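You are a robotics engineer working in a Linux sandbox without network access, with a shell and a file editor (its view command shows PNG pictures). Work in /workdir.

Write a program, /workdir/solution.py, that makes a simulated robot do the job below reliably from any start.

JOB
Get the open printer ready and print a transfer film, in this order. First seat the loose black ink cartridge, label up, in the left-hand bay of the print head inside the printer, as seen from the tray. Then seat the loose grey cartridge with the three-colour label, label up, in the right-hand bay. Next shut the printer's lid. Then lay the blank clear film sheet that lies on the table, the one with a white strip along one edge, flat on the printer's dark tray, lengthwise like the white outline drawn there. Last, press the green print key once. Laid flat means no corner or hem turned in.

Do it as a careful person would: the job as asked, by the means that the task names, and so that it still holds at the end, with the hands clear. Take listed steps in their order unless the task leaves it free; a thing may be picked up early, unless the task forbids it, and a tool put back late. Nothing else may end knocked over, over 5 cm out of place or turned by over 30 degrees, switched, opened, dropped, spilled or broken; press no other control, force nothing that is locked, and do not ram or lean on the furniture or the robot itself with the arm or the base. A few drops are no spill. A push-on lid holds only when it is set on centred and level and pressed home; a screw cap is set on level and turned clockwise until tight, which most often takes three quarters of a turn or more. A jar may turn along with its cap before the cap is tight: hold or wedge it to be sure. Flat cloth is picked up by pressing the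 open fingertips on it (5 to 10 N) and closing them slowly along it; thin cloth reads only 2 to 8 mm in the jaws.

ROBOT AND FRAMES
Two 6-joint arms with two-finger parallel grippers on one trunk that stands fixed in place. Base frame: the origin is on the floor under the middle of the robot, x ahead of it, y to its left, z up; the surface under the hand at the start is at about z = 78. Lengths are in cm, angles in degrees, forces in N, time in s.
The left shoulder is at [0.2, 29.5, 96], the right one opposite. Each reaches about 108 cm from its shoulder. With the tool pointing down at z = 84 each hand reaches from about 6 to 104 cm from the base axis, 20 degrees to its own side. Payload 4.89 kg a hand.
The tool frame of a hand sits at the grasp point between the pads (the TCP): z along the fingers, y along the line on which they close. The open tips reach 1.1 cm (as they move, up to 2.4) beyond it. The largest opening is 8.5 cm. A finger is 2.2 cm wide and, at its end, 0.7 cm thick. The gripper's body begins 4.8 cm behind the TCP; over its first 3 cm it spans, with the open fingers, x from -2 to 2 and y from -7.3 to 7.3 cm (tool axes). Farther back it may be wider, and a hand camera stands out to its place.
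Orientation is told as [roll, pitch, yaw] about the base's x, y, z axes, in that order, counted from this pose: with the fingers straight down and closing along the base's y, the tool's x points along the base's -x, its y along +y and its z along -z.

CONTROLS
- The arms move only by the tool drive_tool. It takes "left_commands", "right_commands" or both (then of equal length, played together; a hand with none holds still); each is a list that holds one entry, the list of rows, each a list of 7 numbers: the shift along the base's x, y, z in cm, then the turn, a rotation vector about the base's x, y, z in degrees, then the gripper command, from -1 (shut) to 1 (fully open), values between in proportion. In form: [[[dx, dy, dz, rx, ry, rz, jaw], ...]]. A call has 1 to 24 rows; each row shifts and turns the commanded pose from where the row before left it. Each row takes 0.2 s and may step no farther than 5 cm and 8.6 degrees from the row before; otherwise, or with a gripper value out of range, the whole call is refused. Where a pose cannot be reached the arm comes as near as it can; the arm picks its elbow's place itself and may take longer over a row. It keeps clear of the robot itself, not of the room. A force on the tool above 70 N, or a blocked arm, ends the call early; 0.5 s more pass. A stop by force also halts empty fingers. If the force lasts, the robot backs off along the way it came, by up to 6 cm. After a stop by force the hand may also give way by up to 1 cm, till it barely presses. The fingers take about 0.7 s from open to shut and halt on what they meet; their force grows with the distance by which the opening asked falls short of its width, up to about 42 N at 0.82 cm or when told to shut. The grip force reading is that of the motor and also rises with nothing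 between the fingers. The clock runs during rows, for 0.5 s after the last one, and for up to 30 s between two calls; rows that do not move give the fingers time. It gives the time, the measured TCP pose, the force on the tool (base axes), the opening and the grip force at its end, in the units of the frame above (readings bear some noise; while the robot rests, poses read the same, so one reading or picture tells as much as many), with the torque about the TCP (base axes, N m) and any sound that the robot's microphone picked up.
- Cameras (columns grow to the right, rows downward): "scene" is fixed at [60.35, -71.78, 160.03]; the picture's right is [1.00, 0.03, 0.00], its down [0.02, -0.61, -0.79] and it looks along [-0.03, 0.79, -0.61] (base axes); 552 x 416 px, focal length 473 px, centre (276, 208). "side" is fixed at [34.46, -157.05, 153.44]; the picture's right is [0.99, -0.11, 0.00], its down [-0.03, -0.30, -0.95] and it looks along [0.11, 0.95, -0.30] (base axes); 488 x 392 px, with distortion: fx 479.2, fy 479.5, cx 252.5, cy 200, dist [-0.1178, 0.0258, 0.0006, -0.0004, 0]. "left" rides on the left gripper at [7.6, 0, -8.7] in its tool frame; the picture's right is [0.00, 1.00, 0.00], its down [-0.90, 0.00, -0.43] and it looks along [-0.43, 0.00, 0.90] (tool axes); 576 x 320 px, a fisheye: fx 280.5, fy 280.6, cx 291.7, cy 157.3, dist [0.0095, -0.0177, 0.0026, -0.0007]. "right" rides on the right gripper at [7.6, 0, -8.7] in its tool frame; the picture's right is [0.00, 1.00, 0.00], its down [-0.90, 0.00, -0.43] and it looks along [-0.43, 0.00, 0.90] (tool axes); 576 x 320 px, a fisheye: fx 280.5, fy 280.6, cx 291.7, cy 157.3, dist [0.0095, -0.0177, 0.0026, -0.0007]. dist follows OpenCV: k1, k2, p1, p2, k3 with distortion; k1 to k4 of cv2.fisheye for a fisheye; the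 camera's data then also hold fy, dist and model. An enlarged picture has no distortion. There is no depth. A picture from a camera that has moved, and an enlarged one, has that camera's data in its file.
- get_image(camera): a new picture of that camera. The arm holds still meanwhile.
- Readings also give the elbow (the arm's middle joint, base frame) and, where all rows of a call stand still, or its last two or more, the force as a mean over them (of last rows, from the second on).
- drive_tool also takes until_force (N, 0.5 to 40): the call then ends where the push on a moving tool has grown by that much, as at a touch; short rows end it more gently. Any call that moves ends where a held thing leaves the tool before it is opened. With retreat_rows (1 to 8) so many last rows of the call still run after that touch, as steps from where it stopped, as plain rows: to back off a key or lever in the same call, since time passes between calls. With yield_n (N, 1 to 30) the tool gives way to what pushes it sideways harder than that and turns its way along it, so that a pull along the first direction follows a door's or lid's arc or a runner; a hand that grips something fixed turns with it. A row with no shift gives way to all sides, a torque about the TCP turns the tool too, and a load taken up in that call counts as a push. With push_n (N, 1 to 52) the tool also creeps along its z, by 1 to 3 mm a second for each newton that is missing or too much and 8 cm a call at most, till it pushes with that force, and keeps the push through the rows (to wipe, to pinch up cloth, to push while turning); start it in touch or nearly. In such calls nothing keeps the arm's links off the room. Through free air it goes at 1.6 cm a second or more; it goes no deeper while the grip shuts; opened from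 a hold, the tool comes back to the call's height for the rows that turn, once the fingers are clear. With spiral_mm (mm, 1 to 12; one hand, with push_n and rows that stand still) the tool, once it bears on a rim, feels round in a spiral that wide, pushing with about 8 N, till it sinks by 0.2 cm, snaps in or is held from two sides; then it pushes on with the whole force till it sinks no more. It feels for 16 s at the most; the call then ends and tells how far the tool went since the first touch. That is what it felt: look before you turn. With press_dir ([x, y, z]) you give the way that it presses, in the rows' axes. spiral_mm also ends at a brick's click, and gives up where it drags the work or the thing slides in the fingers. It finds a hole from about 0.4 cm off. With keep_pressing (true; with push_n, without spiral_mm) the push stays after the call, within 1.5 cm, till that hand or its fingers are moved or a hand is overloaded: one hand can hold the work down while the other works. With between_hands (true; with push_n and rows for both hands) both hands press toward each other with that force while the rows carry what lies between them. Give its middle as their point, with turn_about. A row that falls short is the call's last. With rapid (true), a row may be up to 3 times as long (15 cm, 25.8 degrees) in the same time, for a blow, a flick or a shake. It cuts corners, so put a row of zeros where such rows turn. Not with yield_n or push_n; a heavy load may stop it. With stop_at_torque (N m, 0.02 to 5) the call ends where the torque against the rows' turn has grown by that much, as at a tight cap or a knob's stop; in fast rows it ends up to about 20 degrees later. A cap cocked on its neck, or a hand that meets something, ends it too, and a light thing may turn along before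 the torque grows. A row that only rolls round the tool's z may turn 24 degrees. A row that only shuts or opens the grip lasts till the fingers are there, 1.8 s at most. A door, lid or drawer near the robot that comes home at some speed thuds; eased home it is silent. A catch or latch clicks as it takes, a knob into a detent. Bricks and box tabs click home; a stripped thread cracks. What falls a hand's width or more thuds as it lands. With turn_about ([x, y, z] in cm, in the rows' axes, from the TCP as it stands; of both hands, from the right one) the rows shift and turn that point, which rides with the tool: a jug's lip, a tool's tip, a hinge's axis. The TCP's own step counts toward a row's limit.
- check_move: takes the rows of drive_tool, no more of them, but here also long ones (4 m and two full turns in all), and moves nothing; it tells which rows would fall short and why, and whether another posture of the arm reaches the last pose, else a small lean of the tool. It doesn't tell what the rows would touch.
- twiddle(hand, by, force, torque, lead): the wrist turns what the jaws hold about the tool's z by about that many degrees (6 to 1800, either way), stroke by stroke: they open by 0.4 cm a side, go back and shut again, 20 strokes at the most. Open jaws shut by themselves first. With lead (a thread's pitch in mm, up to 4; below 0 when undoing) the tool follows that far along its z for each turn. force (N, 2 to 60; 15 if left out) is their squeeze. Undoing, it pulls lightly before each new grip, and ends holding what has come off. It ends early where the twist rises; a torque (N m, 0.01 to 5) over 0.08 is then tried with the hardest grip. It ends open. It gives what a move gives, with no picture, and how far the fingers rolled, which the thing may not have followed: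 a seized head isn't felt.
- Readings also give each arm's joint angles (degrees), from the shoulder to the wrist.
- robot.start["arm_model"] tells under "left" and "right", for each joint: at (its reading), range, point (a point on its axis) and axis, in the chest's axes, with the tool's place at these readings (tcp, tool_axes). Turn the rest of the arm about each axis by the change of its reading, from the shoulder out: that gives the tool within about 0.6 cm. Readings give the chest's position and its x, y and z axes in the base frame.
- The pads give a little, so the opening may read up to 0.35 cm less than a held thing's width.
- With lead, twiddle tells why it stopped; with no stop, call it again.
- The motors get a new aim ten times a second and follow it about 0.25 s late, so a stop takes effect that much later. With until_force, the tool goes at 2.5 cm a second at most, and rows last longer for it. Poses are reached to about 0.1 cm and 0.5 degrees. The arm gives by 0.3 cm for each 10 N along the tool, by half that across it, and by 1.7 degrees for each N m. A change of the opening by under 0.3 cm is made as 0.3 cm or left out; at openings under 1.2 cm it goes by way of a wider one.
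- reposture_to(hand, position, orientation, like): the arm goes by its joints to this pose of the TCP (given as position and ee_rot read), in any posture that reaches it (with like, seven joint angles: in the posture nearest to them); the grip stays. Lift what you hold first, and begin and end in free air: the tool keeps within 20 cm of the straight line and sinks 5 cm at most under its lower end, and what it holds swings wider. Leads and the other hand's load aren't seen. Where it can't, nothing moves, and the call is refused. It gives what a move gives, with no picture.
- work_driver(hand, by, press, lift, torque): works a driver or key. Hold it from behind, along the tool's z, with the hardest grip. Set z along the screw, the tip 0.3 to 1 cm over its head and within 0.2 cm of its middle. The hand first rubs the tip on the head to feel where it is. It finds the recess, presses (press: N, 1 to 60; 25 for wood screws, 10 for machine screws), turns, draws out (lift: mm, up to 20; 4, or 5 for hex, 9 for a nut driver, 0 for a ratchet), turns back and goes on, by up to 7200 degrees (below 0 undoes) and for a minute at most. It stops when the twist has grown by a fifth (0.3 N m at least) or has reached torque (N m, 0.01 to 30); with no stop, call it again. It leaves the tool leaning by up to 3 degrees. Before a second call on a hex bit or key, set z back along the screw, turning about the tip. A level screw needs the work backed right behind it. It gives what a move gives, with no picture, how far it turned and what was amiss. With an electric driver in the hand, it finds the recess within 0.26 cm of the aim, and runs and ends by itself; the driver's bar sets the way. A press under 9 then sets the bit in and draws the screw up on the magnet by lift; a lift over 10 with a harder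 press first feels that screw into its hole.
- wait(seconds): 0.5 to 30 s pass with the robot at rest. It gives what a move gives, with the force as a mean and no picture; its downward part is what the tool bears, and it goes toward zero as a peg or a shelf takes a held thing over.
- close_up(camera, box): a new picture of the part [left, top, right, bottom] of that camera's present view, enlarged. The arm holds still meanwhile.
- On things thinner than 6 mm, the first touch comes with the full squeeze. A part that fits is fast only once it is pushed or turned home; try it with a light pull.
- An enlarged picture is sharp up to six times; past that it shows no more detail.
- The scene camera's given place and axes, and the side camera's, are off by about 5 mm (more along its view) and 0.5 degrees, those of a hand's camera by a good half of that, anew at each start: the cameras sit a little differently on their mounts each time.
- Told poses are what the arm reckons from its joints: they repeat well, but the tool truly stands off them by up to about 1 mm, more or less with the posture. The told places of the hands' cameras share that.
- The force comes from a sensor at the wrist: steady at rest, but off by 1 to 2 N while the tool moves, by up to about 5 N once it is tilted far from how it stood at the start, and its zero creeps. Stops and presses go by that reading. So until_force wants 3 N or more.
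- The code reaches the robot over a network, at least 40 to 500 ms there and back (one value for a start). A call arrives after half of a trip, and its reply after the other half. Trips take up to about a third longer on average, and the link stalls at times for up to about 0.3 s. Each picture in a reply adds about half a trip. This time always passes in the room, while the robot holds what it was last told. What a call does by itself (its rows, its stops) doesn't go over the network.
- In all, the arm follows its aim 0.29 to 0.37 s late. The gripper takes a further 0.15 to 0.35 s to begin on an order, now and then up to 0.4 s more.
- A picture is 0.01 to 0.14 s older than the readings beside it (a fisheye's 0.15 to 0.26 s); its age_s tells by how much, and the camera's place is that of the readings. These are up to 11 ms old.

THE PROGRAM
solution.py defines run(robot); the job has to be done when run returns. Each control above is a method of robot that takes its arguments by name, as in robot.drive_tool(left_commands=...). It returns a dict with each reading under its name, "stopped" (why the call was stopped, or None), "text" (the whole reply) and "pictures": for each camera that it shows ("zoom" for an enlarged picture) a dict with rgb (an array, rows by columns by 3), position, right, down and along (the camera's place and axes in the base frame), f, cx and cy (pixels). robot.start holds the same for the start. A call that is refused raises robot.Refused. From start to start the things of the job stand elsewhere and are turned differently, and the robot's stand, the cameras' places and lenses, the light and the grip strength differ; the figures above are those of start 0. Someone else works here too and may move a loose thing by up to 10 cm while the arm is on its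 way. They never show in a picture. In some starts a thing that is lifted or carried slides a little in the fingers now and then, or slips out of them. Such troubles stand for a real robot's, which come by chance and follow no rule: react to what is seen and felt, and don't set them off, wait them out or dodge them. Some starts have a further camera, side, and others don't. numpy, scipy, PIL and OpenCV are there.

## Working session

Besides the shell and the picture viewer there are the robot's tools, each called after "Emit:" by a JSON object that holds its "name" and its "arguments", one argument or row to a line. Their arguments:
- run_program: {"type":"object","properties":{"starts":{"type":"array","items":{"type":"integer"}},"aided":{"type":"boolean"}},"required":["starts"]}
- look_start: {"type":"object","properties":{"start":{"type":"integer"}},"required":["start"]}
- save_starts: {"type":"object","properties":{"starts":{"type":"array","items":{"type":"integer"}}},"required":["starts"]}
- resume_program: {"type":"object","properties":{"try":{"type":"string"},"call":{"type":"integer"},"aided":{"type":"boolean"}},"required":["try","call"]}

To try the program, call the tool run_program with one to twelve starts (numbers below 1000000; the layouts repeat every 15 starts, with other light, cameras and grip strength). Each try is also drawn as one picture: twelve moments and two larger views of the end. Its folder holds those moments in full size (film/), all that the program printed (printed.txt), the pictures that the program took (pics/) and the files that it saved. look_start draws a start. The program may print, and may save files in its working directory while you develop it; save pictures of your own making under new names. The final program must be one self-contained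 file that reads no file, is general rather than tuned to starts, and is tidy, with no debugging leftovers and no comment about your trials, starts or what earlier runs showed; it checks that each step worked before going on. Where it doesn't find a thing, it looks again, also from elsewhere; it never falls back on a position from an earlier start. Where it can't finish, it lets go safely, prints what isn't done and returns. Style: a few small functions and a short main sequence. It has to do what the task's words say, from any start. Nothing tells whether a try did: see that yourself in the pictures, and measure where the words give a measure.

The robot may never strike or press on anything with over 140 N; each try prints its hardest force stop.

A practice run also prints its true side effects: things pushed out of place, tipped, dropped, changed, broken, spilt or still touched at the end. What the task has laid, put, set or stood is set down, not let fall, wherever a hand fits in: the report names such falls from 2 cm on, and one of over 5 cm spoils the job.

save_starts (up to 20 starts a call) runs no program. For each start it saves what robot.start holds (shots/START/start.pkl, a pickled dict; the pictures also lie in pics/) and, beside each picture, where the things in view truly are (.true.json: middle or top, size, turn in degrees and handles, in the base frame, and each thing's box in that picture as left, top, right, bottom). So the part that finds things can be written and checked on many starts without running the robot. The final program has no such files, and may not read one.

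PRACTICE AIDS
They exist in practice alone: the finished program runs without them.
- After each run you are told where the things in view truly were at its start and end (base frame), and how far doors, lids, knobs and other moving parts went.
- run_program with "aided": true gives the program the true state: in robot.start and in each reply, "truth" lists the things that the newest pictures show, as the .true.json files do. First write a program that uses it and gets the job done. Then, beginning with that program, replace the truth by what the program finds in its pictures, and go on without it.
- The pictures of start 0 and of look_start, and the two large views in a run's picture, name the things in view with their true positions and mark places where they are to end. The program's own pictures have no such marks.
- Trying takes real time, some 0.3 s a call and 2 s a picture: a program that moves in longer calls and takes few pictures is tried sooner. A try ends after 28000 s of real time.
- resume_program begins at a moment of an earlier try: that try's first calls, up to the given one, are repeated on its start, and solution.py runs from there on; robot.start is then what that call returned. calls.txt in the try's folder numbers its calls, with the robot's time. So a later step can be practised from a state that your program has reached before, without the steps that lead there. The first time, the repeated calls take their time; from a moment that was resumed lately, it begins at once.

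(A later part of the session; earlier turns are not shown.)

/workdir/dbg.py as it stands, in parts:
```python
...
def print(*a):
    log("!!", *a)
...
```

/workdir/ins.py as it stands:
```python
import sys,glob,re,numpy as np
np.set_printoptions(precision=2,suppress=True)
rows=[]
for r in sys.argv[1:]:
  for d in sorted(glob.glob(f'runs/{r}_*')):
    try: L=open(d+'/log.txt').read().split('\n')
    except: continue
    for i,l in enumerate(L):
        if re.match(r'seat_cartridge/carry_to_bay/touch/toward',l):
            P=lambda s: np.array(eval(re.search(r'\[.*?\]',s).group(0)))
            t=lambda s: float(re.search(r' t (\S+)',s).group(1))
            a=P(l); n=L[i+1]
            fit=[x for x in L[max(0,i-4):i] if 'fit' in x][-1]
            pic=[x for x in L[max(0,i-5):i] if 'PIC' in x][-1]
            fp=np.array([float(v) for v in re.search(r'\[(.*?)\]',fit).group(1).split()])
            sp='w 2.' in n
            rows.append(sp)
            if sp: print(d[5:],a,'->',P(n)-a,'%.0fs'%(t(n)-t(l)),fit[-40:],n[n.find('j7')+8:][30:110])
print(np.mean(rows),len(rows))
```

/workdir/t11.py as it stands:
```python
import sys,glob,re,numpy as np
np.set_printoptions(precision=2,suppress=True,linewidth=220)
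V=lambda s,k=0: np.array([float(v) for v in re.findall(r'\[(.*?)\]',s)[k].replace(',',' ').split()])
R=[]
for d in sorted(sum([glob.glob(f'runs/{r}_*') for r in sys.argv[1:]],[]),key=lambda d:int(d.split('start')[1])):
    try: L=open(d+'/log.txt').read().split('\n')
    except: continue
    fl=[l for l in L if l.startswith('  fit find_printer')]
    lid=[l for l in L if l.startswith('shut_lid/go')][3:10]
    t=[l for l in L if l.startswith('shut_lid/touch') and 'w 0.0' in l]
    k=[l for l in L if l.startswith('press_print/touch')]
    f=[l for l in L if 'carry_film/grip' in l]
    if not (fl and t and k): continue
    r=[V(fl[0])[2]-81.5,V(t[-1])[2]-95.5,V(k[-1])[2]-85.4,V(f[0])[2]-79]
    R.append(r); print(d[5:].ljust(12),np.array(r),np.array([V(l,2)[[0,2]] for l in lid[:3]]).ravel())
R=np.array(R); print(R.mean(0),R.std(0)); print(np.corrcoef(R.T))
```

Emit:
{"name": "run_program", "arguments": {
  "starts": [51,45,43,46,49,52,55,58,40,36,37,54],
  "aided": true
}}

```text
start 51: the program ran to its end; ended at 516 s after 263 calls; force stops 0; side effects: none; picture: runs/032_start51/film.png
truly, at the start (base frame, cm): black ink cartridge middle [33.1, 25.5, 80.9], turned 137.0 degrees; black cartridge bay top [84.8, 18.0, 84.0], turned -90.0 degrees; colour ink cartridge middle [25.5, 25.1, 80.9], turned 134.0 degrees; colour cartridge bay top [84.8, 11.0, 84.0], turned -90.0 degrees; printer lid middle [96.0, 4.0, 101.8], turned to 105.0 degrees (shut 0.0, open 105.0); blank film middle [30.0, 4.0, 78.0], its own corners [[40.5, -10.9, 78.0], [19.5, -10.9, 78.0], [19.5, 18.8, 78.0], [40.5, 18.8, 78.0]], 100% lying open; printer tray top [63.5, 4.0, 81.5], turned -90.0 degrees; print key middle [57.0, -13.3, 83.1], slid to -0.0 (shut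 0.0, open 0.2); plant spray bottle trigger middle [71.4, 32.0, 96.0], turned to -0.0 degrees (shut 0.0, open 20.0)
truly, at the end (base frame, cm): black ink cartridge middle [84.8, 18.0, 86.9], turned -90.0 degrees; colour ink cartridge middle [84.7, 11.0, 86.9], turned -90.0 degrees; colour cartridge bay top [84.8, 10.9, 84.0], turned -90.0 degrees; printer lid middle [85.4, 4.0, 92.4], turned to -0.0 degrees (shut 0.0, open 105.0); blank film middle [63.7, 4.0, 81.5], its own corners [[48.7, -6.3, 81.5], [49.0, 14.7, 81.5], [78.7, 14.2, 81.5], [78.4, -6.8, 81.5]], 100% lying open; printer tray top [63.6, 4.0, 81.5], turned -90.0 degrees; print key middle [57.0, -13.3, 83.1], slid to -0.0 (shut 0.0, open 0.2); printer tray middle [63.6, 4.0, 81.1], slid to 0.08 (shut 0.0, open 34.8); power key middle [50.0, -13.3, 83.1], slid to -0.0 (shut 0.0, open 0.2); clean key middle [64.0, -13.3, 83.1], slid to -0.0 (shut 0.0, open 0.2); plant spray bottle trigger middle [71.4, 32.0, 96.0], turned to -0.0 degrees (shut 0.0, open 20.0); plant spray bottle middle [74.5, 32.0, 89.2], turned 0.0 degrees; print head middle [86.8, 14.4, 84.7], slid to 0.04 (shut 0.0, open 21.0); dryer switch middle [60.5, -30.5, 83.6], turned to -11.0 degrees (shut -11.0, open 11.0); craft dryer middle [61.5, -30.5, 80.6], turned -90.0 degrees
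truly, parts that move: printer lid turns from 0 (shut) to 105 (open) degrees: 105 at the start, -0 to 105 on the way, -0 at the end; print key slides from 0 (shut) to 2 (open) mm: -0 at the start, -0 to 1.3 on the way, -0 at the end; plant spray bottle trigger turns from 0 (shut) to 20 (open) degrees: -0 at the start, -0 to -0 on the way, -0 at the end; printer tray slides from 0 (shut) to 348 (open) mm: 0 at the start, 0 to 282.5 on the way, 0.8 at the end; clean key slides from 0 (shut) to 2 (open) mm: -0 at the start, -0 to -0 on the way, -0 at the end; power key slides from 0 (shut) to 2 (open) mm: -0 at the start, -0 to -0 on the way, -0 at the end; print head slides from 0 (shut) to 210 (open) mm: 0 at the start, 0 to 209.5 on the way, 0.4 at the end; dryer switch turns from -11 (shut) to 11 (open) degrees: -11 at the start, -11 to -11 on the way, -11 at the end

start 45: the program ran to its end; ended at 433 s after 218 calls; force stops 0; side effects: none; picture: runs/032_start45/film.png
truly, at the start (base frame, cm): black ink cartridge middle [42.1, 19.0, 80.9], turned -81.0 degrees; black cartridge bay top [84.8, 13.0, 84.0], turned -90.0 degrees; colour ink cartridge middle [29.2, 29.9, 80.9], turned -143.0 degrees; colour cartridge bay top [84.8, 6.0, 84.0], turned -90.0 degrees; printer lid middle [96.0, -1.0, 101.8], turned to 105.0 degrees (shut 0.0, open 105.0); blank film middle [30.0, -1.0, 78.0], its own corners [[40.5, -15.8, 78.0], [19.5, -15.8, 78.0], [19.5, 13.8, 78.0], [40.5, 13.8, 78.0]], 100% lying open; printer tray top [63.5, -1.0, 81.5], turned -90.0 degrees; print key middle [57.0, -18.2, 83.1], slid to -0.0 (shut 0.0, open 0.2); plant spray bottle trigger middle [71.4, 27.0, 96.0], turned to -0.0 degrees (shut 0.0, open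 20.0)
truly, at the end (base frame, cm): black ink cartridge middle [84.9, 12.9, 86.9], turned -90.0 degrees; black cartridge bay top [84.8, 13.0, 84.0], turned -90.0 degrees; colour ink cartridge middle [84.8, 6.1, 86.9], turned -90.0 degrees; colour cartridge bay top [84.8, 6.0, 84.0], turned -90.0 degrees; printer lid middle [85.4, -1.0, 92.4], turned to -0.0 degrees (shut 0.0, open 105.0); blank film middle [63.6, -1.1, 81.6], its own corners [[48.7, -11.4, 81.5], [48.9, 9.6, 81.5], [78.6, 9.3, 81.5], [78.4, -11.7, 81.5]], 100% lying open; printer tray top [63.6, -1.0, 81.5], turned -90.0 degrees; print key middle [57.0, -18.2, 83.1], slid to -0.0 (shut 0.0, open 0.2); printer tray middle [63.6, -1.0, 81.1], slid to 0.06 (shut 0.0, open 34.8); power key middle [50.0, -18.2, 83.1], slid to -0.0 (shut 0.0, open 0.2); clean key middle [64.0, -18.2, 83.1], slid to -0.0 (shut 0.0, open 0.2); plant spray bottle trigger middle [71.4, 27.0, 96.0], turned to -0.0 degrees (shut 0.0, open 20.0); plant spray bottle middle [74.5, 27.0, 89.2], turned 0.0 degrees; print head middle [86.8, 9.5, 84.7], slid to 0.02 (shut 0.0, open 21.0); dryer switch middle [60.5, -35.5, 83.6], turned to -11.0 degrees (shut -11.0, open 11.0); craft dryer middle [61.5, -35.5, 80.6], turned -90.0 degrees
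truly, parts that move: printer lid turns from 0 (shut) to 105 (open) degrees: 105 at the start, -0 to 105 on the way, -0 at the end; print key slides from 0 (shut) to 2 (open) mm: -0 at the start, -0 to 1.3 on the way, -0 at the end; plant spray bottle trigger turns from 0 (shut) to 20 (open) degrees: -0 at the start, -0 to -0 on the way, -0 at the end; printer tray slides from 0 (shut) to 348 (open) mm: 0 at the start, 0 to 277.9 on the way, 0.6 at the end; clean key slides from 0 (shut) to 2 (open) mm: -0 at the start, -0 to -0 on the way, -0 at the end; power key slides from 0 (shut) to 2 (open) mm: -0 at the start, -0 to -0 on the way, -0 at the end; print head slides from 0 (shut) to 210 (open) mm: 0 at the start, 0 to 199.3 on the way, 0.2 at the end; dryer switch turns from -11 (shut) to 11 (open) degrees: -11 at the start, -11 to -11 on the way, -11 at the end

start 43: the program ran to its end; ended at 570 s after 249 calls; force stops 0; side effects: none; picture: runs/032_start43/film.png
truly, at the start (base frame, cm): black ink cartridge middle [46.3, 30.1, 80.9], turned -138.0 degrees; black cartridge bay top [89.8, 13.0, 84.0], turned -90.0 degrees; colour ink cartridge middle [44.7, 37.9, 80.9], turned 104.0 degrees; colour cartridge bay top [89.8, 6.0, 84.0], turned -90.0 degrees; printer lid middle [101.0, -1.0, 101.8], turned to 105.0 degrees (shut 0.0, open 105.0); blank film middle [35.0, -1.0, 78.0], its own corners [[45.5, -15.9, 78.0], [24.5, -15.9, 78.0], [24.5, 13.8, 78.0], [45.5, 13.8, 78.0]], 100% lying open; printer tray top [68.5, -1.0, 81.5], turned -90.0 degrees; print key middle [62.0, -18.3, 83.1], slid to -0.0 (shut 0.0, open 0.2); power key middle [55.0, -18.3, 83.1], slid to -0.0 (shut 0.0, open 0.2)
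truly, at the end (base frame, cm): black ink cartridge middle [89.9, 12.8, 86.9], turned -90.0 degrees; colour ink cartridge middle [89.8, 5.9, 86.9], turned -90.0 degrees; colour cartridge bay top [89.8, 6.0, 84.0], turned -90.0 degrees; printer lid middle [90.4, -1.0, 92.4], turned to -0.0 degrees (shut 0.0, open 105.0); blank film middle [68.8, -1.2, 81.5], its own corners [[54.1, -11.9, 81.5], [53.8, 9.1, 81.5], [83.5, 9.5, 81.5], [83.8, -11.5, 81.5]], 100% lying open; printer tray top [68.6, -1.0, 81.5], turned -90.0 degrees; print key middle [62.0, -18.3, 83.1], slid to -0.0 (shut 0.0, open 0.2); printer tray middle [68.6, -1.0, 81.1], slid to 0.06 (shut 0.0, open 34.8); power key middle [55.0, -18.3, 83.1], slid to -0.0 (shut 0.0, open 0.2); clean key middle [69.0, -18.3, 83.1], slid to -0.0 (shut 0.0, open 0.2); plant spray bottle trigger middle [76.4, 27.0, 96.0], turned to -0.0 degrees (shut 0.0, open 20.0); print head middle [91.8, 9.5, 84.7], slid to 0.0 (shut 0.0, open 21.0); plant spray bottle middle [79.5, 27.0, 89.2], turned 0.0 degrees; dryer switch middle [65.5, -35.5, 83.6], turned to -11.0 degrees (shut -11.0, open 11.0); craft dryer middle [66.5, -35.5, 80.6], turned -90.0 degrees
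truly, parts that move: printer lid turns from 0 (shut) to 105 (open) degrees: 105 at the start, -0 to 105 on the way, -0 at the end; print key slides from 0 (shut) to 2 (open) mm: -0 at the start, -0 to 1.2 on the way, -0 at the end; power key slides from 0 (shut) to 2 (open) mm: -0 at the start, -0 to -0 on the way, -0 at the end; plant spray bottle trigger turns from 0 (shut) to 20 (open) degrees: -0 at the start, -0 to -0 on the way, -0 at the end; printer tray slides from 0 (shut) to 348 (open) mm: 0 at the start, 0 to 281 on the way, 0.6 at the end; clean key slides from 0 (shut) to 2 (open) mm: -0 at the start, -0 to -0 on the way, -0 at the end; print head slides from 0 (shut) to 210 (open) mm: 0 at the start, 0 to 209.8 on the way, 0 at the end; dryer switch turns from -11 (shut) to 11 (open) degrees: -11 at the start, -11 to -11 on the way, -11 at the end

start 46: the program ran to its end; ended at 502 s after 262 calls; force stops 0; side effects: none; picture: runs/032_start46/film.png
truly, at the start (base frame, cm): black ink cartridge middle [39.4, 27.3, 80.9], turned -1.0 degrees; black cartridge bay top [84.8, 13.0, 84.0], turned -90.0 degrees; colour ink cartridge middle [30.7, 26.3, 80.9], turned -120.0 degrees; colour cartridge bay top [84.8, 6.0, 84.0], turned -90.0 degrees; printer lid middle [96.0, -1.0, 101.8], turned to 105.0 degrees (shut 0.0, open 105.0); blank film middle [30.0, -1.0, 78.0], its own corners [[40.5, -15.8, 78.0], [19.5, -15.8, 78.0], [19.5, 13.8, 78.0], [40.5, 13.8, 78.0]], 100% lying open; printer tray top [63.5, -1.0, 81.5], turned -90.0 degrees; print key middle [57.0, -18.2, 83.1], slid to -0.0 (shut 0.0, open 0.2); power key middle [50.0, -18.2, 83.1], slid to -0.0 (shut 0.0, open 0.2); clean key middle [64.0, -18.2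, 83.1], slid to -0.0 (shut 0.0, open 0.2)
truly, at the end (base frame, cm): black ink cartridge middle [84.9, 12.9, 86.9], turned -90.0 degrees; black cartridge bay top [84.8, 13.0, 84.0], turned -90.0 degrees; colour ink cartridge middle [84.8, 6.1, 86.9], turned -90.0 degrees; colour cartridge bay top [84.8, 6.0, 84.0], turned -90.0 degrees; printer lid middle [85.4, -1.0, 92.4], turned to -0.0 degrees (shut 0.0, open 105.0); blank film middle [63.5, -1.1, 81.5], its own corners [[48.7, -11.6, 81.5], [48.6, 9.4, 81.5], [78.3, 9.5, 81.5], [78.4, -11.5, 81.5]], 100% lying open; printer tray top [63.6, -1.0, 81.5], turned -90.0 degrees; print key middle [57.0, -18.2, 83.1], slid to -0.0 (shut 0.0, open 0.2); printer tray middle [63.6, -1.0, 81.1], slid to 0.06 (shut 0.0, open 34.8); power key middle [50.0, -18.2, 83.1], slid to -0.0 (shut 0.0, open 0.2); clean key middle [64.0, -18.2, 83.1], slid to -0.0 (shut 0.0, open 0.2); plant spray bottle trigger middle [71.4, 27.0, 96.0], turned to -0.0 degrees (shut 0.0, open 20.0); print head middle [86.8, 9.5, 84.7], slid to 0.04 (shut 0.0, open 21.0); plant spray bottle middle [74.5, 27.0, 89.2], turned 0.0 degrees; dryer switch middle [60.5, -35.5, 83.6], turned to -11.0 degrees (shut -11.0, open 11.0); craft dryer middle [61.5, -35.5, 80.6], turned -90.0 degrees
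truly, parts that move: printer lid turns from 0 (shut) to 105 (open) degrees: 105 at the start, -0 to 105 on the way, -0 at the end; print key slides from 0 (shut) to 2 (open) mm: -0 at the start, -0 to 1.2 on the way, -0 at the end; power key slides from 0 (shut) to 2 (open) mm: -0 at the start, -0 to -0 on the way, -0 at the end; clean key slides from 0 (shut) to 2 (open) mm: -0 at the start, -0 to -0 on the way, -0 at the end; plant spray bottle trigger turns from 0 (shut) to 20 (open) degrees: -0 at the start, -0 to -0 on the way, -0 at the end; printer tray slides from 0 (shut) to 348 (open) mm: 0 at the start, 0 to 278.7 on the way, 0.6 at the end; print head slides from 0 (shut) to 210 (open) mm: 0 at the start, 0 to 197.6 on the way, 0.4 at the end; dryer switch turns from -11 (shut) to 11 (open) degrees: -11 at the start, -11 to -11 on the way, -11 at the end

start 49: the program ran to its end; ended at 421 s after 223 calls; force stops 0; side effects: none; picture: runs/032_start49/film.png
truly, at the start (base frame, cm): black ink cartridge middle [49.0, 25.0, 80.9], turned -90.0 degrees; black cartridge bay top [89.8, 13.0, 84.0], turned -90.0 degrees; colour ink cartridge middle [47.3, 43.7, 80.9], turned 173.0 degrees; colour cartridge bay top [89.8, 6.0, 84.0], turned -90.0 degrees; printer lid middle [101.0, -1.0, 101.8], turned to 105.0 degrees (shut 0.0, open 105.0); blank film middle [35.0, -1.0, 78.0], its own corners [[45.5, -15.9, 78.0], [24.5, -15.9, 78.0], [24.5, 13.8, 78.0], [45.5, 13.8, 78.0]], 100% lying open; printer tray top [68.5, -1.0, 81.5], turned -90.0 degrees; print key middle [62.0, -18.3, 83.1], slid to -0.0 (shut 0.0, open 0.2); plant spray bottle trigger middle [76.4, 27.0, 96.0], turned to -0.0 degrees (shut 0.0, open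 20.0); power key middle [55.0, -18.3, 83.1], slid to -0.0 (shut 0.0, open 0.2)
truly, at the end (base frame, cm): black ink cartridge middle [89.8, 12.9, 86.9], turned -90.0 degrees; black cartridge bay top [89.8, 13.0, 84.0], turned -90.0 degrees; colour ink cartridge middle [89.8, 6.0, 86.9], turned -90.0 degrees; colour cartridge bay top [89.8, 6.0, 84.0], turned -90.0 degrees; printer lid middle [90.4, -1.0, 92.4], turned to -0.0 degrees (shut 0.0, open 105.0); blank film middle [68.6, -0.9, 81.5], its own corners [[53.8, -11.5, 81.5], [53.6, 9.5, 81.5], [83.3, 9.7, 81.5], [83.5, -11.3, 81.5]], 100% lying open; printer tray top [68.6, -1.0, 81.5], turned -90.0 degrees; print key middle [62.0, -18.3, 83.1], slid to -0.0 (shut 0.0, open 0.2); printer tray middle [68.6, -1.0, 81.1], slid to 0.08 (shut 0.0, open 34.8); power key middle [55.0, -18.3, 83.1], slid to -0.0 (shut 0.0, open 0.2); clean key middle [69.0, -18.3, 83.1], slid to -0.0 (shut 0.0, open 0.2); plant spray bottle trigger middle [76.4, 27.0, 96.0], turned to -0.0 degrees (shut 0.0, open 20.0); plant spray bottle middle [79.5, 27.0, 89.2], turned 0.0 degrees; print head middle [91.8, 9.5, 84.7], slid to 0.02 (shut 0.0, open 21.0); dryer switch middle [65.5, -35.5, 83.6], turned to -11.0 degrees (shut -11.0, open 11.0); craft dryer middle [66.5, -35.5, 80.6], turned -90.0 degrees
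truly, parts that move: printer lid turns from 0 (shut) to 105 (open) degrees: 105 at the start, -0 to 105 on the way, -0 at the end; print key slides from 0 (shut) to 2 (open) mm: -0 at the start, -0 to 1.3 on the way, -0 at the end; plant spray bottle trigger turns from 0 (shut) to 20 (open) degrees: -0 at the start, -0 to -0 on the way, -0 at the end; power key slides from 0 (shut) to 2 (open) mm: -0 at the start, -0 to -0 on the way, -0 at the end; printer tray slides from 0 (shut) to 348 (open) mm: 0 at the start, 0 to 279.1 on the way, 0.8 at the end; clean key slides from 0 (shut) to 2 (open) mm: -0 at the start, -0 to -0 on the way, -0 at the end; print head slides from 0 (shut) to 210 (open) mm: 0 at the start, 0 to 205.8 on the way, 0.2 at the end; dryer switch turns from -11 (shut) to 11 (open) degrees: -11 at the start, -11 to -11 on the way, -11 at the end

start 52: the program ran to its end; ended at 463 s after 218 calls; force stops 0; side effects: none; picture: runs/032_start52/film.png
truly, at the start (base frame, cm): black ink cartridge middle [38.4, 34.8, 80.9], turned 7.0 degrees; black cartridge bay top [84.8, 18.0, 84.0], turned -90.0 degrees; colour ink cartridge middle [30.4, 24.2, 80.9], turned -58.0 degrees; colour cartridge bay top [84.8, 11.0, 84.0], turned -90.0 degrees; printer lid middle [96.0, 4.0, 101.8], turned to 105.0 degrees (shut 0.0, open 105.0); blank film middle [30.0, 4.0, 78.0], its own corners [[40.5, -10.9, 78.0], [19.5, -10.9, 78.0], [19.5, 18.8, 78.0], [40.5, 18.8, 78.0]], 100% lying open; printer tray top [63.5, 4.0, 81.5], turned -90.0 degrees; print key middle [57.0, -13.3, 83.1], slid to -0.0 (shut 0.0, open 0.2)
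truly, at the end (base frame, cm): black ink cartridge middle [84.8, 17.9, 86.9], turned -90.0 degrees; black cartridge bay top [84.8, 17.9, 84.0], turned -90.0 degrees; colour ink cartridge middle [84.8, 11.0, 86.9], turned -90.0 degrees; colour cartridge bay top [84.8, 10.9, 84.0], turned -90.0 degrees; printer lid middle [85.4, 4.0, 92.4], turned to -0.0 degrees (shut 0.0, open 105.0); blank film middle [63.6, 4.1, 81.5], its own corners [[48.7, -6.4, 81.5], [48.7, 14.6, 81.5], [78.4, 14.6, 81.5], [78.4, -6.4, 81.5]], 100% lying open; printer tray top [63.6, 4.0, 81.5], turned -90.0 degrees; print key middle [57.0, -13.3, 83.1], slid to -0.0 (shut 0.0, open 0.2); printer tray middle [63.6, 4.0, 81.1], slid to 0.06 (shut 0.0, open 34.8); power key middle [50.0, -13.3, 83.1], slid to -0.0 (shut 0.0, open 0.2); clean key middle [64.0, -13.3, 83.1], slid to -0.0 (shut 0.0, open 0.2); plant spray bottle trigger middle [71.4, 32.0, 96.0], turned to -0.0 degrees (shut 0.0, open 20.0); print head middle [86.8, 14.4, 84.7], slid to 0.04 (shut 0.0, open 21.0); plant spray bottle middle [74.5, 32.0, 89.2], turned 0.0 degrees; dryer switch middle [60.5, -30.5, 83.6], turned to -11.0 degrees (shut -11.0, open 11.0); craft dryer middle [61.5, -30.5, 80.6], turned -90.0 degrees
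truly, parts that move: printer lid turns from 0 (shut) to 105 (open) degrees: 105 at the start, -0 to 105 on the way, -0 at the end; print key slides from 0 (shut) to 2 (open) mm: -0 at the start, -0 to 1.3 on the way, -0 at the end; plant spray bottle trigger turns from 0 (shut) to 20 (open) degrees: -0 at the start, -0 to -0 on the way, -0 at the end; printer tray slides from 0 (shut) to 348 (open) mm: 0 at the start, 0 to 272.3 on the way, 0.6 at the end; clean key slides from 0 (shut) to 2 (open) mm: -0 at the start, -0 to -0 on the way, -0 at the end; power key slides from 0 (shut) to 2 (open) mm: -0 at the start, -0 to -0 on the way, -0 at the end; print head slides from 0 (shut) to 210 (open) mm: 0 at the start, 0 to 209.3 on the way, 0.4 at the end; dryer switch turns from -11 (shut) to 11 (open) degrees: -11 at the start, -11 to -11 on the way, -11 at the end

start 55: the program ran to its end; ended at 427 s after 226 calls; force stops 0; side effects: none; picture: runs/032_start55/film.png
truly, at the start (base frame, cm): black ink cartridge middle [45.7, 34.9, 80.9], turned 90.0 degrees; black cartridge bay top [89.8, 18.0, 84.0], turned -90.0 degrees; colour ink cartridge middle [42.7, 47.6, 80.9], turned -16.0 degrees; colour cartridge bay top [89.8, 11.0, 84.0], turned -90.0 degrees; printer lid middle [101.0, 4.0, 101.8], turned to 105.0 degrees (shut 0.0, open 105.0); blank film middle [35.0, 4.0, 78.0], its own corners [[45.5, -10.9, 78.0], [24.5, -10.9, 78.0], [24.5, 18.8, 78.0], [45.5, 18.8, 78.0]], 100% lying open; printer tray top [68.5, 4.0, 81.5], turned -90.0 degrees; print key middle [62.0, -13.3, 83.1], slid to -0.0 (shut 0.0, open 0.2); plant spray bottle trigger middle [76.4, 32.0, 96.0], turned to -0.0 degrees (shut 0.0, open 20.0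)
truly, at the end (base frame, cm): black ink cartridge middle [89.9, 17.9, 86.9], turned -90.0 degrees; black cartridge bay top [89.8, 18.0, 84.0], turned -90.0 degrees; colour ink cartridge middle [89.8, 11.0, 86.9], turned -90.0 degrees; colour cartridge bay top [89.8, 11.0, 84.0], turned -90.0 degrees; printer lid middle [90.4, 4.0, 92.4], turned to -0.0 degrees (shut 0.0, open 105.0); blank film middle [68.5, 3.9, 81.5], its own corners [[53.7, -6.6, 81.5], [53.6, 14.4, 81.5], [83.3, 14.5, 81.5], [83.4, -6.5, 81.5]], 100% lying open; printer tray top [68.6, 4.0, 81.5], turned -90.0 degrees; print key middle [62.0, -13.3, 83.1], slid to -0.0 (shut 0.0, open 0.2); printer tray middle [68.6, 4.0, 81.1], slid to 0.06 (shut 0.0, open 34.8); power key middle [55.0, -13.3, 83.1], slid to -0.0 (shut 0.0, open 0.2); clean key middle [69.0, -13.3, 83.1], slid to -0.0 (shut 0.0, open 0.2); plant spray bottle trigger middle [76.4, 32.0, 96.0], turned to -0.0 degrees (shut 0.0, open 20.0); plant spray bottle middle [79.5, 32.0, 89.2], turned 0.0 degrees; print head middle [91.8, 14.5, 84.7], slid to 0.02 (shut 0.0, open 21.0); dryer switch middle [65.5, -30.5, 83.6], turned to -11.0 degrees (shut -11.0, open 11.0); craft dryer middle [66.5, -30.5, 80.6], turned -90.0 degrees
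truly, parts that move: printer lid turns from 0 (shut) to 105 (open) degrees: 105 at the start, -0 to 105 on the way, -0 at the end; print key slides from 0 (shut) to 2 (open) mm: -0 at the start, -0 to 1.3 on the way, -0 at the end; plant spray bottle trigger turns from 0 (shut) to 20 (open) degrees: -0 at the start, -0 to -0 on the way, -0 at the end; printer tray slides from 0 (shut) to 348 (open) mm: 0 at the start, 0 to 278.4 on the way, 0.6 at the end; clean key slides from 0 (shut) to 2 (open) mm: -0 at the start, -0 to -0 on the way, -0 at the end; power key slides from 0 (shut) to 2 (open) mm: -0 at the start, -0 to -0 on the way, -0 at the end; print head slides from 0 (shut) to 210 (open) mm: 0 at the start, 0 to 209.8 on the way, 0.2 at the end; dryer switch turns from -11 (shut) to 11 (open) degrees: -11 at the start, -11 to -11 on the way, -11 at the end

start 58: the program ran to its end; ended at 399 s after 216 calls; force stops 0; side effects: none; picture: runs/032_start58/film.png
truly, at the start (base frame, cm): black ink cartridge middle [46.3, 30.1, 80.9], turned -138.0 degrees; colour ink cartridge middle [44.7, 37.9, 80.9], turned 104.0 degrees; colour cartridge bay top [89.8, 6.0, 84.0], turned -90.0 degrees; printer lid middle [101.0, -1.0, 101.8], turned to 105.0 degrees (shut 0.0, open 105.0); blank film middle [35.0, -1.0, 78.0], its own corners [[45.5, -15.9, 78.0], [24.5, -15.9, 78.0], [24.5, 13.8, 78.0], [45.5, 13.8, 78.0]], 100% lying open; printer tray top [68.5, -1.0, 81.5], turned -90.0 degrees; print key middle [62.0, -18.3, 83.1], slid to -0.0 (shut 0.0, open 0.2); plant spray bottle trigger middle [76.4, 27.0, 96.0], turned to -0.0 degrees (shut 0.0, open 20.0); power key middle [55.0, -18.3, 83.1], slid to -0.0 (shut 0.0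, open 0.2)
truly, at the end (base frame, cm): black ink cartridge middle [89.8, 13.0, 86.9], turned -90.0 degrees; colour ink cartridge middle [89.8, 6.0, 86.9], turned -90.0 degrees; colour cartridge bay top [89.8, 6.0, 84.0], turned -90.0 degrees; printer lid middle [90.4, -1.0, 92.4], turned to -0.0 degrees (shut 0.0, open 105.0); blank film middle [68.3, -1.0, 81.5], its own corners [[53.6, -11.6, 81.5], [53.4, 9.4, 81.5], [83.1, 9.6, 81.5], [83.3, -11.4, 81.5]], 100% lying open; printer tray top [68.6, -1.0, 81.5], turned -90.0 degrees; print key middle [62.0, -18.3, 83.1], slid to -0.0 (shut 0.0, open 0.2); printer tray middle [68.6, -1.0, 81.1], slid to 0.06 (shut 0.0, open 34.8); power key middle [55.0, -18.3, 83.1], slid to -0.0 (shut 0.0, open 0.2); clean key middle [69.0, -18.3, 83.1], slid to -0.0 (shut 0.0, open 0.2); plant spray bottle trigger middle [76.4, 27.0, 96.0], turned to -0.0 degrees (shut 0.0, open 20.0); plant spray bottle middle [79.5, 27.0, 89.2], turned 0.0 degrees; print head middle [91.8, 9.5, 84.7], slid to 0.01 (shut 0.0, open 21.0); dryer switch middle [65.5, -35.5, 83.6], turned to -11.0 degrees (shut -11.0, open 11.0); craft dryer middle [66.5, -35.5, 80.6], turned -90.0 degrees
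truly, parts that move: printer lid turns from 0 (shut) to 105 (open) degrees: 105 at the start, -0 to 105 on the way, -0 at the end; print key slides from 0 (shut) to 2 (open) mm: -0 at the start, -0 to 1.3 on the way, -0 at the end; plant spray bottle trigger turns from 0 (shut) to 20 (open) degrees: -0 at the start, -0 to -0 on the way, -0 at the end; power key slides from 0 (shut) to 2 (open) mm: -0 at the start, -0 to -0 on the way, -0 at the end; printer tray slides from 0 (shut) to 348 (open) mm: 0 at the start, 0 to 268.9 on the way, 0.6 at the end; clean key slides from 0 (shut) to 2 (open) mm: -0 at the start, -0 to -0 on the way, -0 at the end; print head slides from 0 (shut) to 210 (open) mm: 0 at the start, 0 to 208.4 on the way, 0.1 at the end; dryer switch turns from -11 (shut) to 11 (open) degrees: -11 at the start, -11 to -11 on the way, -11 at the end

start 40: the program ran to its end; ended at 740 s after 342 calls; force stops 0; side effects: none; picture: runs/032_start40/film.png
truly, at the start (base frame, cm): black ink cartridge middle [45.7, 34.9, 80.9], turned 90.0 degrees; black cartridge bay top [89.8, 18.0, 84.0], turned -90.0 degrees; colour ink cartridge middle [42.7, 47.6, 80.9], turned -16.0 degrees; colour cartridge bay top [89.8, 11.0, 84.0], turned -90.0 degrees; printer lid middle [101.0, 4.0, 101.8], turned to 105.0 degrees (shut 0.0, open 105.0); blank film middle [35.0, 4.0, 78.0], its own corners [[45.5, -10.8, 78.0], [24.5, -10.8, 78.0], [24.5, 18.8, 78.0], [45.5, 18.8, 78.0]], 100% lying open; printer tray top [68.5, 4.0, 81.5], turned -90.0 degrees; print key middle [62.0, -13.2, 83.1], slid to -0.0 (shut 0.0, open 0.2); power key middle [55.0, -13.2, 83.1], slid to -0.0 (shut 0.0, open 0.2)
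truly, at the end (base frame, cm): black ink cartridge middle [89.8, 18.0, 86.9], turned -90.0 degrees; colour ink cartridge middle [89.8, 11.0, 86.9], turned -90.0 degrees; colour cartridge bay top [89.8, 11.0, 84.0], turned -90.0 degrees; printer lid middle [90.4, 4.0, 92.4], turned to -0.0 degrees (shut 0.0, open 105.0); blank film middle [68.4, 3.9, 81.5], its own corners [[53.6, -6.6, 81.5], [53.6, 14.4, 81.5], [83.3, 14.5, 81.5], [83.3, -6.5, 81.5]], 100% lying open; printer tray top [68.6, 4.0, 81.5], turned -90.0 degrees; print key middle [62.0, -13.2, 83.1], slid to -0.0 (shut 0.0, open 0.2); printer tray middle [68.6, 4.0, 81.1], slid to 0.06 (shut 0.0, open 34.8); power key middle [55.0, -13.2, 83.1], slid to -0.0 (shut 0.0, open 0.2); clean key middle [69.0, -13.2, 83.1], slid to -0.0 (shut 0.0, open 0.2); plant spray bottle trigger middle [76.4, 32.0, 96.0], turned to -0.0 degrees (shut 0.0, open 20.0); plant spray bottle middle [79.5, 32.0, 89.2], turned 0.0 degrees; print head middle [91.8, 14.5, 84.7], slid to 0.01 (shut 0.0, open 21.0); dryer switch middle [65.5, -30.5, 83.6], turned to -11.0 degrees (shut -11.0, open 11.0); craft dryer middle [66.5, -30.5, 80.6], turned -90.0 degrees
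truly, parts that move: printer lid turns from 0 (shut) to 105 (open) degrees: 105 at the start, -0 to 105 on the way, -0 at the end; print key slides from 0 (shut) to 2 (open) mm: -0 at the start, -0 to 1.4 on the way, -0 at the end; power key slides from 0 (shut) to 2 (open) mm: -0 at the start, -0 to -0 on the way, -0 at the end; printer tray slides from 0 (shut) to 348 (open) mm: 0 at the start, 0 to 269.3 on the way, 0.6 at the end; plant spray bottle trigger turns from 0 (shut) to 20 (open) degrees: -0 at the start, -0 to -0 on the way, -0 at the end; clean key slides from 0 (shut) to 2 (open) mm: -0 at the start, -0 to -0 on the way, -0 at the end; print head slides from 0 (shut) to 210 (open) mm: 0 at the start, 0 to 203.3 on the way, 0.1 at the end; dryer switch turns from -11 (shut) to 11 (open) degrees: -11 at the start, -11 to -11 on the way, -11 at the end

start 36: the program ran to its end; ended at 587 s after 298 calls; force stops 0; side effects: none; picture: runs/032_start36/film.png
truly, at the start (base frame, cm): black ink cartridge middle [33.1, 25.5, 80.9], turned 137.0 degrees; black cartridge bay top [84.8, 18.0, 84.0], turned -90.0 degrees; colour ink cartridge middle [25.5, 25.1, 80.9], turned 134.0 degrees; colour cartridge bay top [84.8, 11.0, 84.0], turned -90.0 degrees; printer lid middle [96.0, 4.0, 101.8], turned to 105.0 degrees (shut 0.0, open 105.0); blank film middle [30.0, 4.0, 78.0], its own corners [[40.5, -10.8, 78.0], [19.5, -10.8, 78.0], [19.5, 18.8, 78.0], [40.5, 18.8, 78.0]], 100% lying open; printer tray top [63.5, 4.0, 81.5], turned -90.0 degrees; print key middle [57.0, -13.2, 83.1], slid to -0.0 (shut 0.0, open 0.2)
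truly, at the end (base frame, cm): black ink cartridge middle [84.9, 18.1, 86.9], turned -90.0 degrees; colour ink cartridge middle [84.8, 11.0, 86.9], turned -90.0 degrees; colour cartridge bay top [84.8, 11.0, 84.0], turned -90.0 degrees; printer lid middle [85.4, 4.0, 92.4], turned to -0.0 degrees (shut 0.0, open 105.0); blank film middle [63.6, 3.9, 81.5], its own corners [[48.7, -6.5, 81.5], [48.8, 14.5, 81.5], [78.5, 14.4, 81.5], [78.4, -6.6, 81.5]], 100% lying open; printer tray top [63.6, 4.0, 81.5], turned -90.0 degrees; print key middle [57.0, -13.2, 83.1], slid to -0.0 (shut 0.0, open 0.2); printer tray middle [63.6, 4.0, 81.1], slid to 0.06 (shut 0.0, open 34.8); power key middle [50.0, -13.2, 83.1], slid to -0.0 (shut 0.0, open 0.2); clean key middle [64.0, -13.2, 83.1], slid to -0.0 (shut 0.0, open 0.2); plant spray bottle trigger middle [71.4, 32.0, 96.0], turned to -0.0 degrees (shut 0.0, open 20.0); plant spray bottle middle [74.5, 32.0, 89.2], turned 0.0 degrees; print head middle [86.8, 14.5, 84.7], slid to 0.01 (shut 0.0, open 21.0); dryer switch middle [60.5, -30.5, 83.6], turned to -11.0 degrees (shut -11.0, open 11.0); craft dryer middle [61.5, -30.5, 80.6], turned -90.0 degrees
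truly, parts that move: printer lid turns from 0 (shut) to 105 (open) degrees: 105 at the start, -0 to 105 on the way, -0 at the end; print key slides from 0 (shut) to 2 (open) mm: -0 at the start, -0 to 1.3 on the way, -0 at the end; plant spray bottle trigger turns from 0 (shut) to 20 (open) degrees: -0 at the start, -0 to -0 on the way, -0 at the end; printer tray slides from 0 (shut) to 348 (open) mm: 0 at the start, 0 to 280.4 on the way, 0.6 at the end; clean key slides from 0 (shut) to 2 (open) mm: -0 at the start, -0 to -0 on the way, -0 at the end; power key slides from 0 (shut) to 2 (open) mm: -0 at the start, -0 to -0 on the way, -0 at the end; print head slides from 0 (shut) to 210 (open) mm: 0 at the start, 0 to 208.6 on the way, 0.1 at the end; dryer switch turns from -11 (shut) to 11 (open) degrees: -11 at the start, -11 to -11 on the way, -11 at the end

start 37: the program ran to its end; ended at 410 s after 210 calls; force stops 0; side effects: none; picture: runs/032_start37/film.png
truly, at the start (base frame, cm): black ink cartridge middle [38.4, 34.8, 80.9], turned 7.0 degrees; black cartridge bay top [84.8, 18.0, 84.0], turned -90.0 degrees; colour ink cartridge middle [30.4, 24.2, 80.9], turned -58.0 degrees; colour cartridge bay top [84.8, 11.0, 84.0], turned -90.0 degrees; printer lid middle [96.0, 4.0, 101.8], turned to 105.0 degrees (shut 0.0, open 105.0); blank film middle [30.0, 4.0, 78.0], its own corners [[40.5, -10.9, 78.0], [19.5, -10.9, 78.0], [19.5, 18.8, 78.0], [40.5, 18.8, 78.0]], 100% lying open; printer tray top [63.5, 4.0, 81.5], turned -90.0 degrees; print key middle [57.0, -13.3, 83.1], slid to -0.0 (shut 0.0, open 0.2); power key middle [50.0, -13.3, 83.1], slid to -0.0 (shut 0.0, open 0.2)
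truly, at the end (base frame, cm): black ink cartridge middle [84.8, 17.9, 86.9], turned -90.0 degrees; colour ink cartridge middle [84.8, 11.0, 86.9], turned -90.0 degrees; colour cartridge bay top [84.8, 11.0, 84.0], turned -90.0 degrees; printer lid middle [85.4, 4.0, 92.4], turned to -0.0 degrees (shut 0.0, open 105.0); blank film middle [63.9, 4.2, 81.5], its own corners [[49.2, -6.4, 81.5], [49.0, 14.6, 81.5], [78.7, 14.8, 81.5], [78.9, -6.2, 81.5]], 100% lying open; printer tray top [63.6, 4.0, 81.5], turned -90.0 degrees; print key middle [57.0, -13.3, 83.1], slid to -0.0 (shut 0.0, open 0.2); printer tray middle [63.6, 4.0, 81.1], slid to 0.06 (shut 0.0, open 34.8); power key middle [50.0, -13.3, 83.1], slid to -0.0 (shut 0.0, open 0.2); clean key middle [64.0, -13.3, 83.1], slid to -0.0 (shut 0.0, open 0.2); plant spray bottle trigger middle [71.4, 32.0, 96.0], turned to -0.0 degrees (shut 0.0, open 20.0); plant spray bottle middle [74.5, 32.0, 89.2], turned 0.0 degrees; print head middle [86.8, 14.5, 84.7], slid to 0.02 (shut 0.0, open 21.0); dryer switch middle [60.5, -30.5, 83.6], turned to -11.0 degrees (shut -11.0, open 11.0); craft dryer middle [61.5, -30.5, 80.6], turned -90.0 degrees
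truly, parts that move: printer lid turns from 0 (shut) to 105 (open) degrees: 105 at the start, -0 to 105 on the way, -0 at the end; print key slides from 0 (shut) to 2 (open) mm: -0 at the start, -0 to 1.2 on the way, -0 at the end; power key slides from 0 (shut) to 2 (open) mm: -0 at the start, -0 to -0 on the way, -0 at the end; plant spray bottle trigger turns from 0 (shut) to 20 (open) degrees: -0 at the start, -0 to -0 on the way, -0 at the end; printer tray slides from 0 (shut) to 348 (open) mm: 0 at the start, 0 to 284.1 on the way, 0.6 at the end; clean key slides from 0 (shut) to 2 (open) mm: -0 at the start, -0 to -0 on the way, -0 at the end; print head slides from 0 (shut) to 210 (open) mm: 0 at the start, 0 to 209.8 on the way, 0.2 at the end; dryer switch turns from -11 (shut) to 11 (open) degrees: -11 at the start, -11 to -11 on the way, -11 at the end

start 54: the program ran to its end; ended at 581 s after 306 calls; force stops 0; side effects: none; picture: runs/032_start54/film.png
truly, at the start (base frame, cm): black ink cartridge middle [38.9, 30.7, 80.9], turned 93.0 degrees; black cartridge bay top [84.8, 13.0, 84.0], turned -90.0 degrees; colour ink cartridge middle [36.9, 22.9, 80.9], turned -158.0 degrees; colour cartridge bay top [84.8, 6.0, 84.0], turned -90.0 degrees; printer lid middle [96.0, -1.0, 101.8], turned to 105.0 degrees (shut 0.0, open 105.0); blank film middle [30.0, -1.0, 78.0], its own corners [[40.5, -15.9, 78.0], [19.5, -15.9, 78.0], [19.5, 13.8, 78.0], [40.5, 13.8, 78.0]], 100% lying open; printer tray top [63.5, -1.0, 81.5], turned -90.0 degrees; print key middle [57.0, -18.3, 83.1], slid to -0.0 (shut 0.0, open 0.2); plant spray bottle trigger middle [71.4, 27.0, 96.0], turned to -0.0 degrees (shut 0.0, open 20.0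); power key middle [50.0, -18.3, 83.1], slid to -0.0 (shut 0.0, open 0.2)
truly, at the end (base frame, cm): black ink cartridge middle [84.9, 13.0, 86.9], turned -90.0 degrees; colour ink cartridge middle [84.9, 6.0, 86.9], turned -90.0 degrees; colour cartridge bay top [84.8, 6.0, 84.0], turned -90.0 degrees; printer lid middle [85.4, -1.0, 92.4], turned to -0.0 degrees (shut 0.0, open 105.0); blank film middle [63.5, -0.9, 81.5], its own corners [[48.7, -11.4, 81.5], [48.7, 9.6, 81.5], [78.4, 9.6, 81.5], [78.4, -11.4, 81.5]], 100% lying open; printer tray top [63.6, -1.0, 81.5], turned -90.0 degrees; print key middle [57.0, -18.3, 83.1], slid to -0.0 (shut 0.0, open 0.2); printer tray middle [63.6, -1.0, 81.1], slid to 0.07 (shut 0.0, open 34.8); power key middle [50.0, -18.3, 83.1], slid to -0.0 (shut 0.0, open 0.2); clean key middle [64.0, -18.3, 83.1], slid to -0.0 (shut 0.0, open 0.2); plant spray bottle trigger middle [71.4, 27.0, 96.0], turned to -0.0 degrees (shut 0.0, open 20.0); print head middle [86.8, 9.5, 84.7], slid to 0.01 (shut 0.0, open 21.0); plant spray bottle middle [74.5, 27.0, 89.2], turned 0.0 degrees; dryer switch middle [60.5, -35.5, 83.6], turned to -11.0 degrees (shut -11.0, open 11.0); craft dryer middle [61.5, -35.5, 80.6], turned -90.0 degrees
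truly, parts that move: printer lid turns from 0 (shut) to 105 (open) degrees: 105 at the start, -0 to 105 on the way, -0 at the end; print key slides from 0 (shut) to 2 (open) mm: -0 at the start, -0 to 1.4 on the way, -0 at the end; plant spray bottle trigger turns from 0 (shut) to 20 (open) degrees: -0 at the start, -0 to -0 on the way, -0 at the end; power key slides from 0 (shut) to 2 (open) mm: -0 at the start, -0 to -0 on the way, -0 at the end; printer tray slides from 0 (shut) to 348 (open) mm: 0 at the start, 0 to 281.4 on the way, 0.7 at the end; clean key slides from 0 (shut) to 2 (open) mm: -0 at the start, -0 to -0 on the way, -0 at the end; print head slides from 0 (shut) to 210 (open) mm: 0 at the start, 0 to 205.8 on the way, 0.1 at the end; dryer switch turns from -11 (shut) to 11 (open) degrees: -11 at the start, -11 to -11 on the way, -11 at the end
```

```bash
cd /workdir && cp sol.py sol_032.py; python ins.py 032 | cut -c1-110; python t11.py 032 | head -12; grep -h "^!!" runs/032_*/log.txt | sed -E 's/stopped in row [0-9]+ \(left hand\)://; s/; the commanded pose.*//' | sort | uniq -c; for d in runs/032_*; do grep "^shut_lid/go" $d/log.txt | sed -n 4,10p | python -c "
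import sys,re,numpy as np
print([round(float(np.linalg.norm(eval(re.findall(r'\[.*?\]',l)[2])))) for l in sys.stdin],end=' ')"; done; ls runs/031_start45/film | tail -4
```

```text
0.0 24
032_start36  [0.   0.17 0.35 0.21] [1.1 0.7 3.3 4.3 1.4 0.6]
032_start37  [0.   0.21 0.41 0.25] [ 0.8 -0.5  2.8  3.8  0.6  0.2]
032_start40  [0.   0.09 0.26 0.2 ] [-0.7 -1.9  1.3  1.4 -0.1 -1.3]
032_start43  [0.   0.08 0.3  0.16] [-0.3 -1.1  0.8  1.9  0.5 -1.3]
032_start45  [ 0.   -0.01  0.2   0.1 ] [-0.4 -4.8  1.   0.2 -0.1 -3.2]
032_start46  [0.   0.19 0.38 0.22] [-0.9  0.6  1.3  4.2  0.2  1. ]
032_start49  [0.   0.17 0.36 0.33] [4.6 2.  5.2 7.  5.4 2.2]
032_start51  [0.   0.   0.22 0.14] [2.2 1.  3.7 4.7 2.3 2. ]
032_start52  [0.   0.13 0.29 0.19] [0.4 0.  2.4 3.3 1.5 0.1]
032_start54  [0.   0.11 0.29 0.24] [-0.3  2.   1.7  4.5  1.1  1. ]
032_start55  [0.   0.17 0.31 0.2 ] [-0.9  0.5  0.7  4.2  0.   2. ]
032_start58  [0.   0.12 0.3  0.22] [-1.1 -2.8  0.7  1.2 -0.9 -2.2]
     12 !! The film is printed.
      9 !! seat_cartridge: the hand was stopped:  the held thing left the tool
[1, 5, 2, 2, 2, 1, 1] [3, 5, 2, 2, 2, 1, 1] [2, 3, 1, 1, 1, 1, 1] [3, 3, 2, 1, 1, 1, 1] [5, 1, 3, 3, 2, 2, 1] [2, 4, 1, 1, 1, 0, 1] [5, 9, 6, 3, 4, 3, 2] [2, 6, 3, 2, 2, 2, 2] [1, 5, 2, 1, 1, 1, 1] [3, 5, 2, 2, 2, 2, 1] [2, 4, 2, 2, 2, 2, 2] [4, 3, 3, 3, 2, 2, 2] 08_371s.png
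09_482s.png
10_570s.png
11_683s.png
numpy/lib/_function_base_impl.py:3065: RuntimeWarning: invalid value encountered in divide
  c /= stddev[:, None]
numpy/lib/_function_base_impl.py:3066: RuntimeWarning: invalid value encountered in divide
  c /= stddev[None, :]
```

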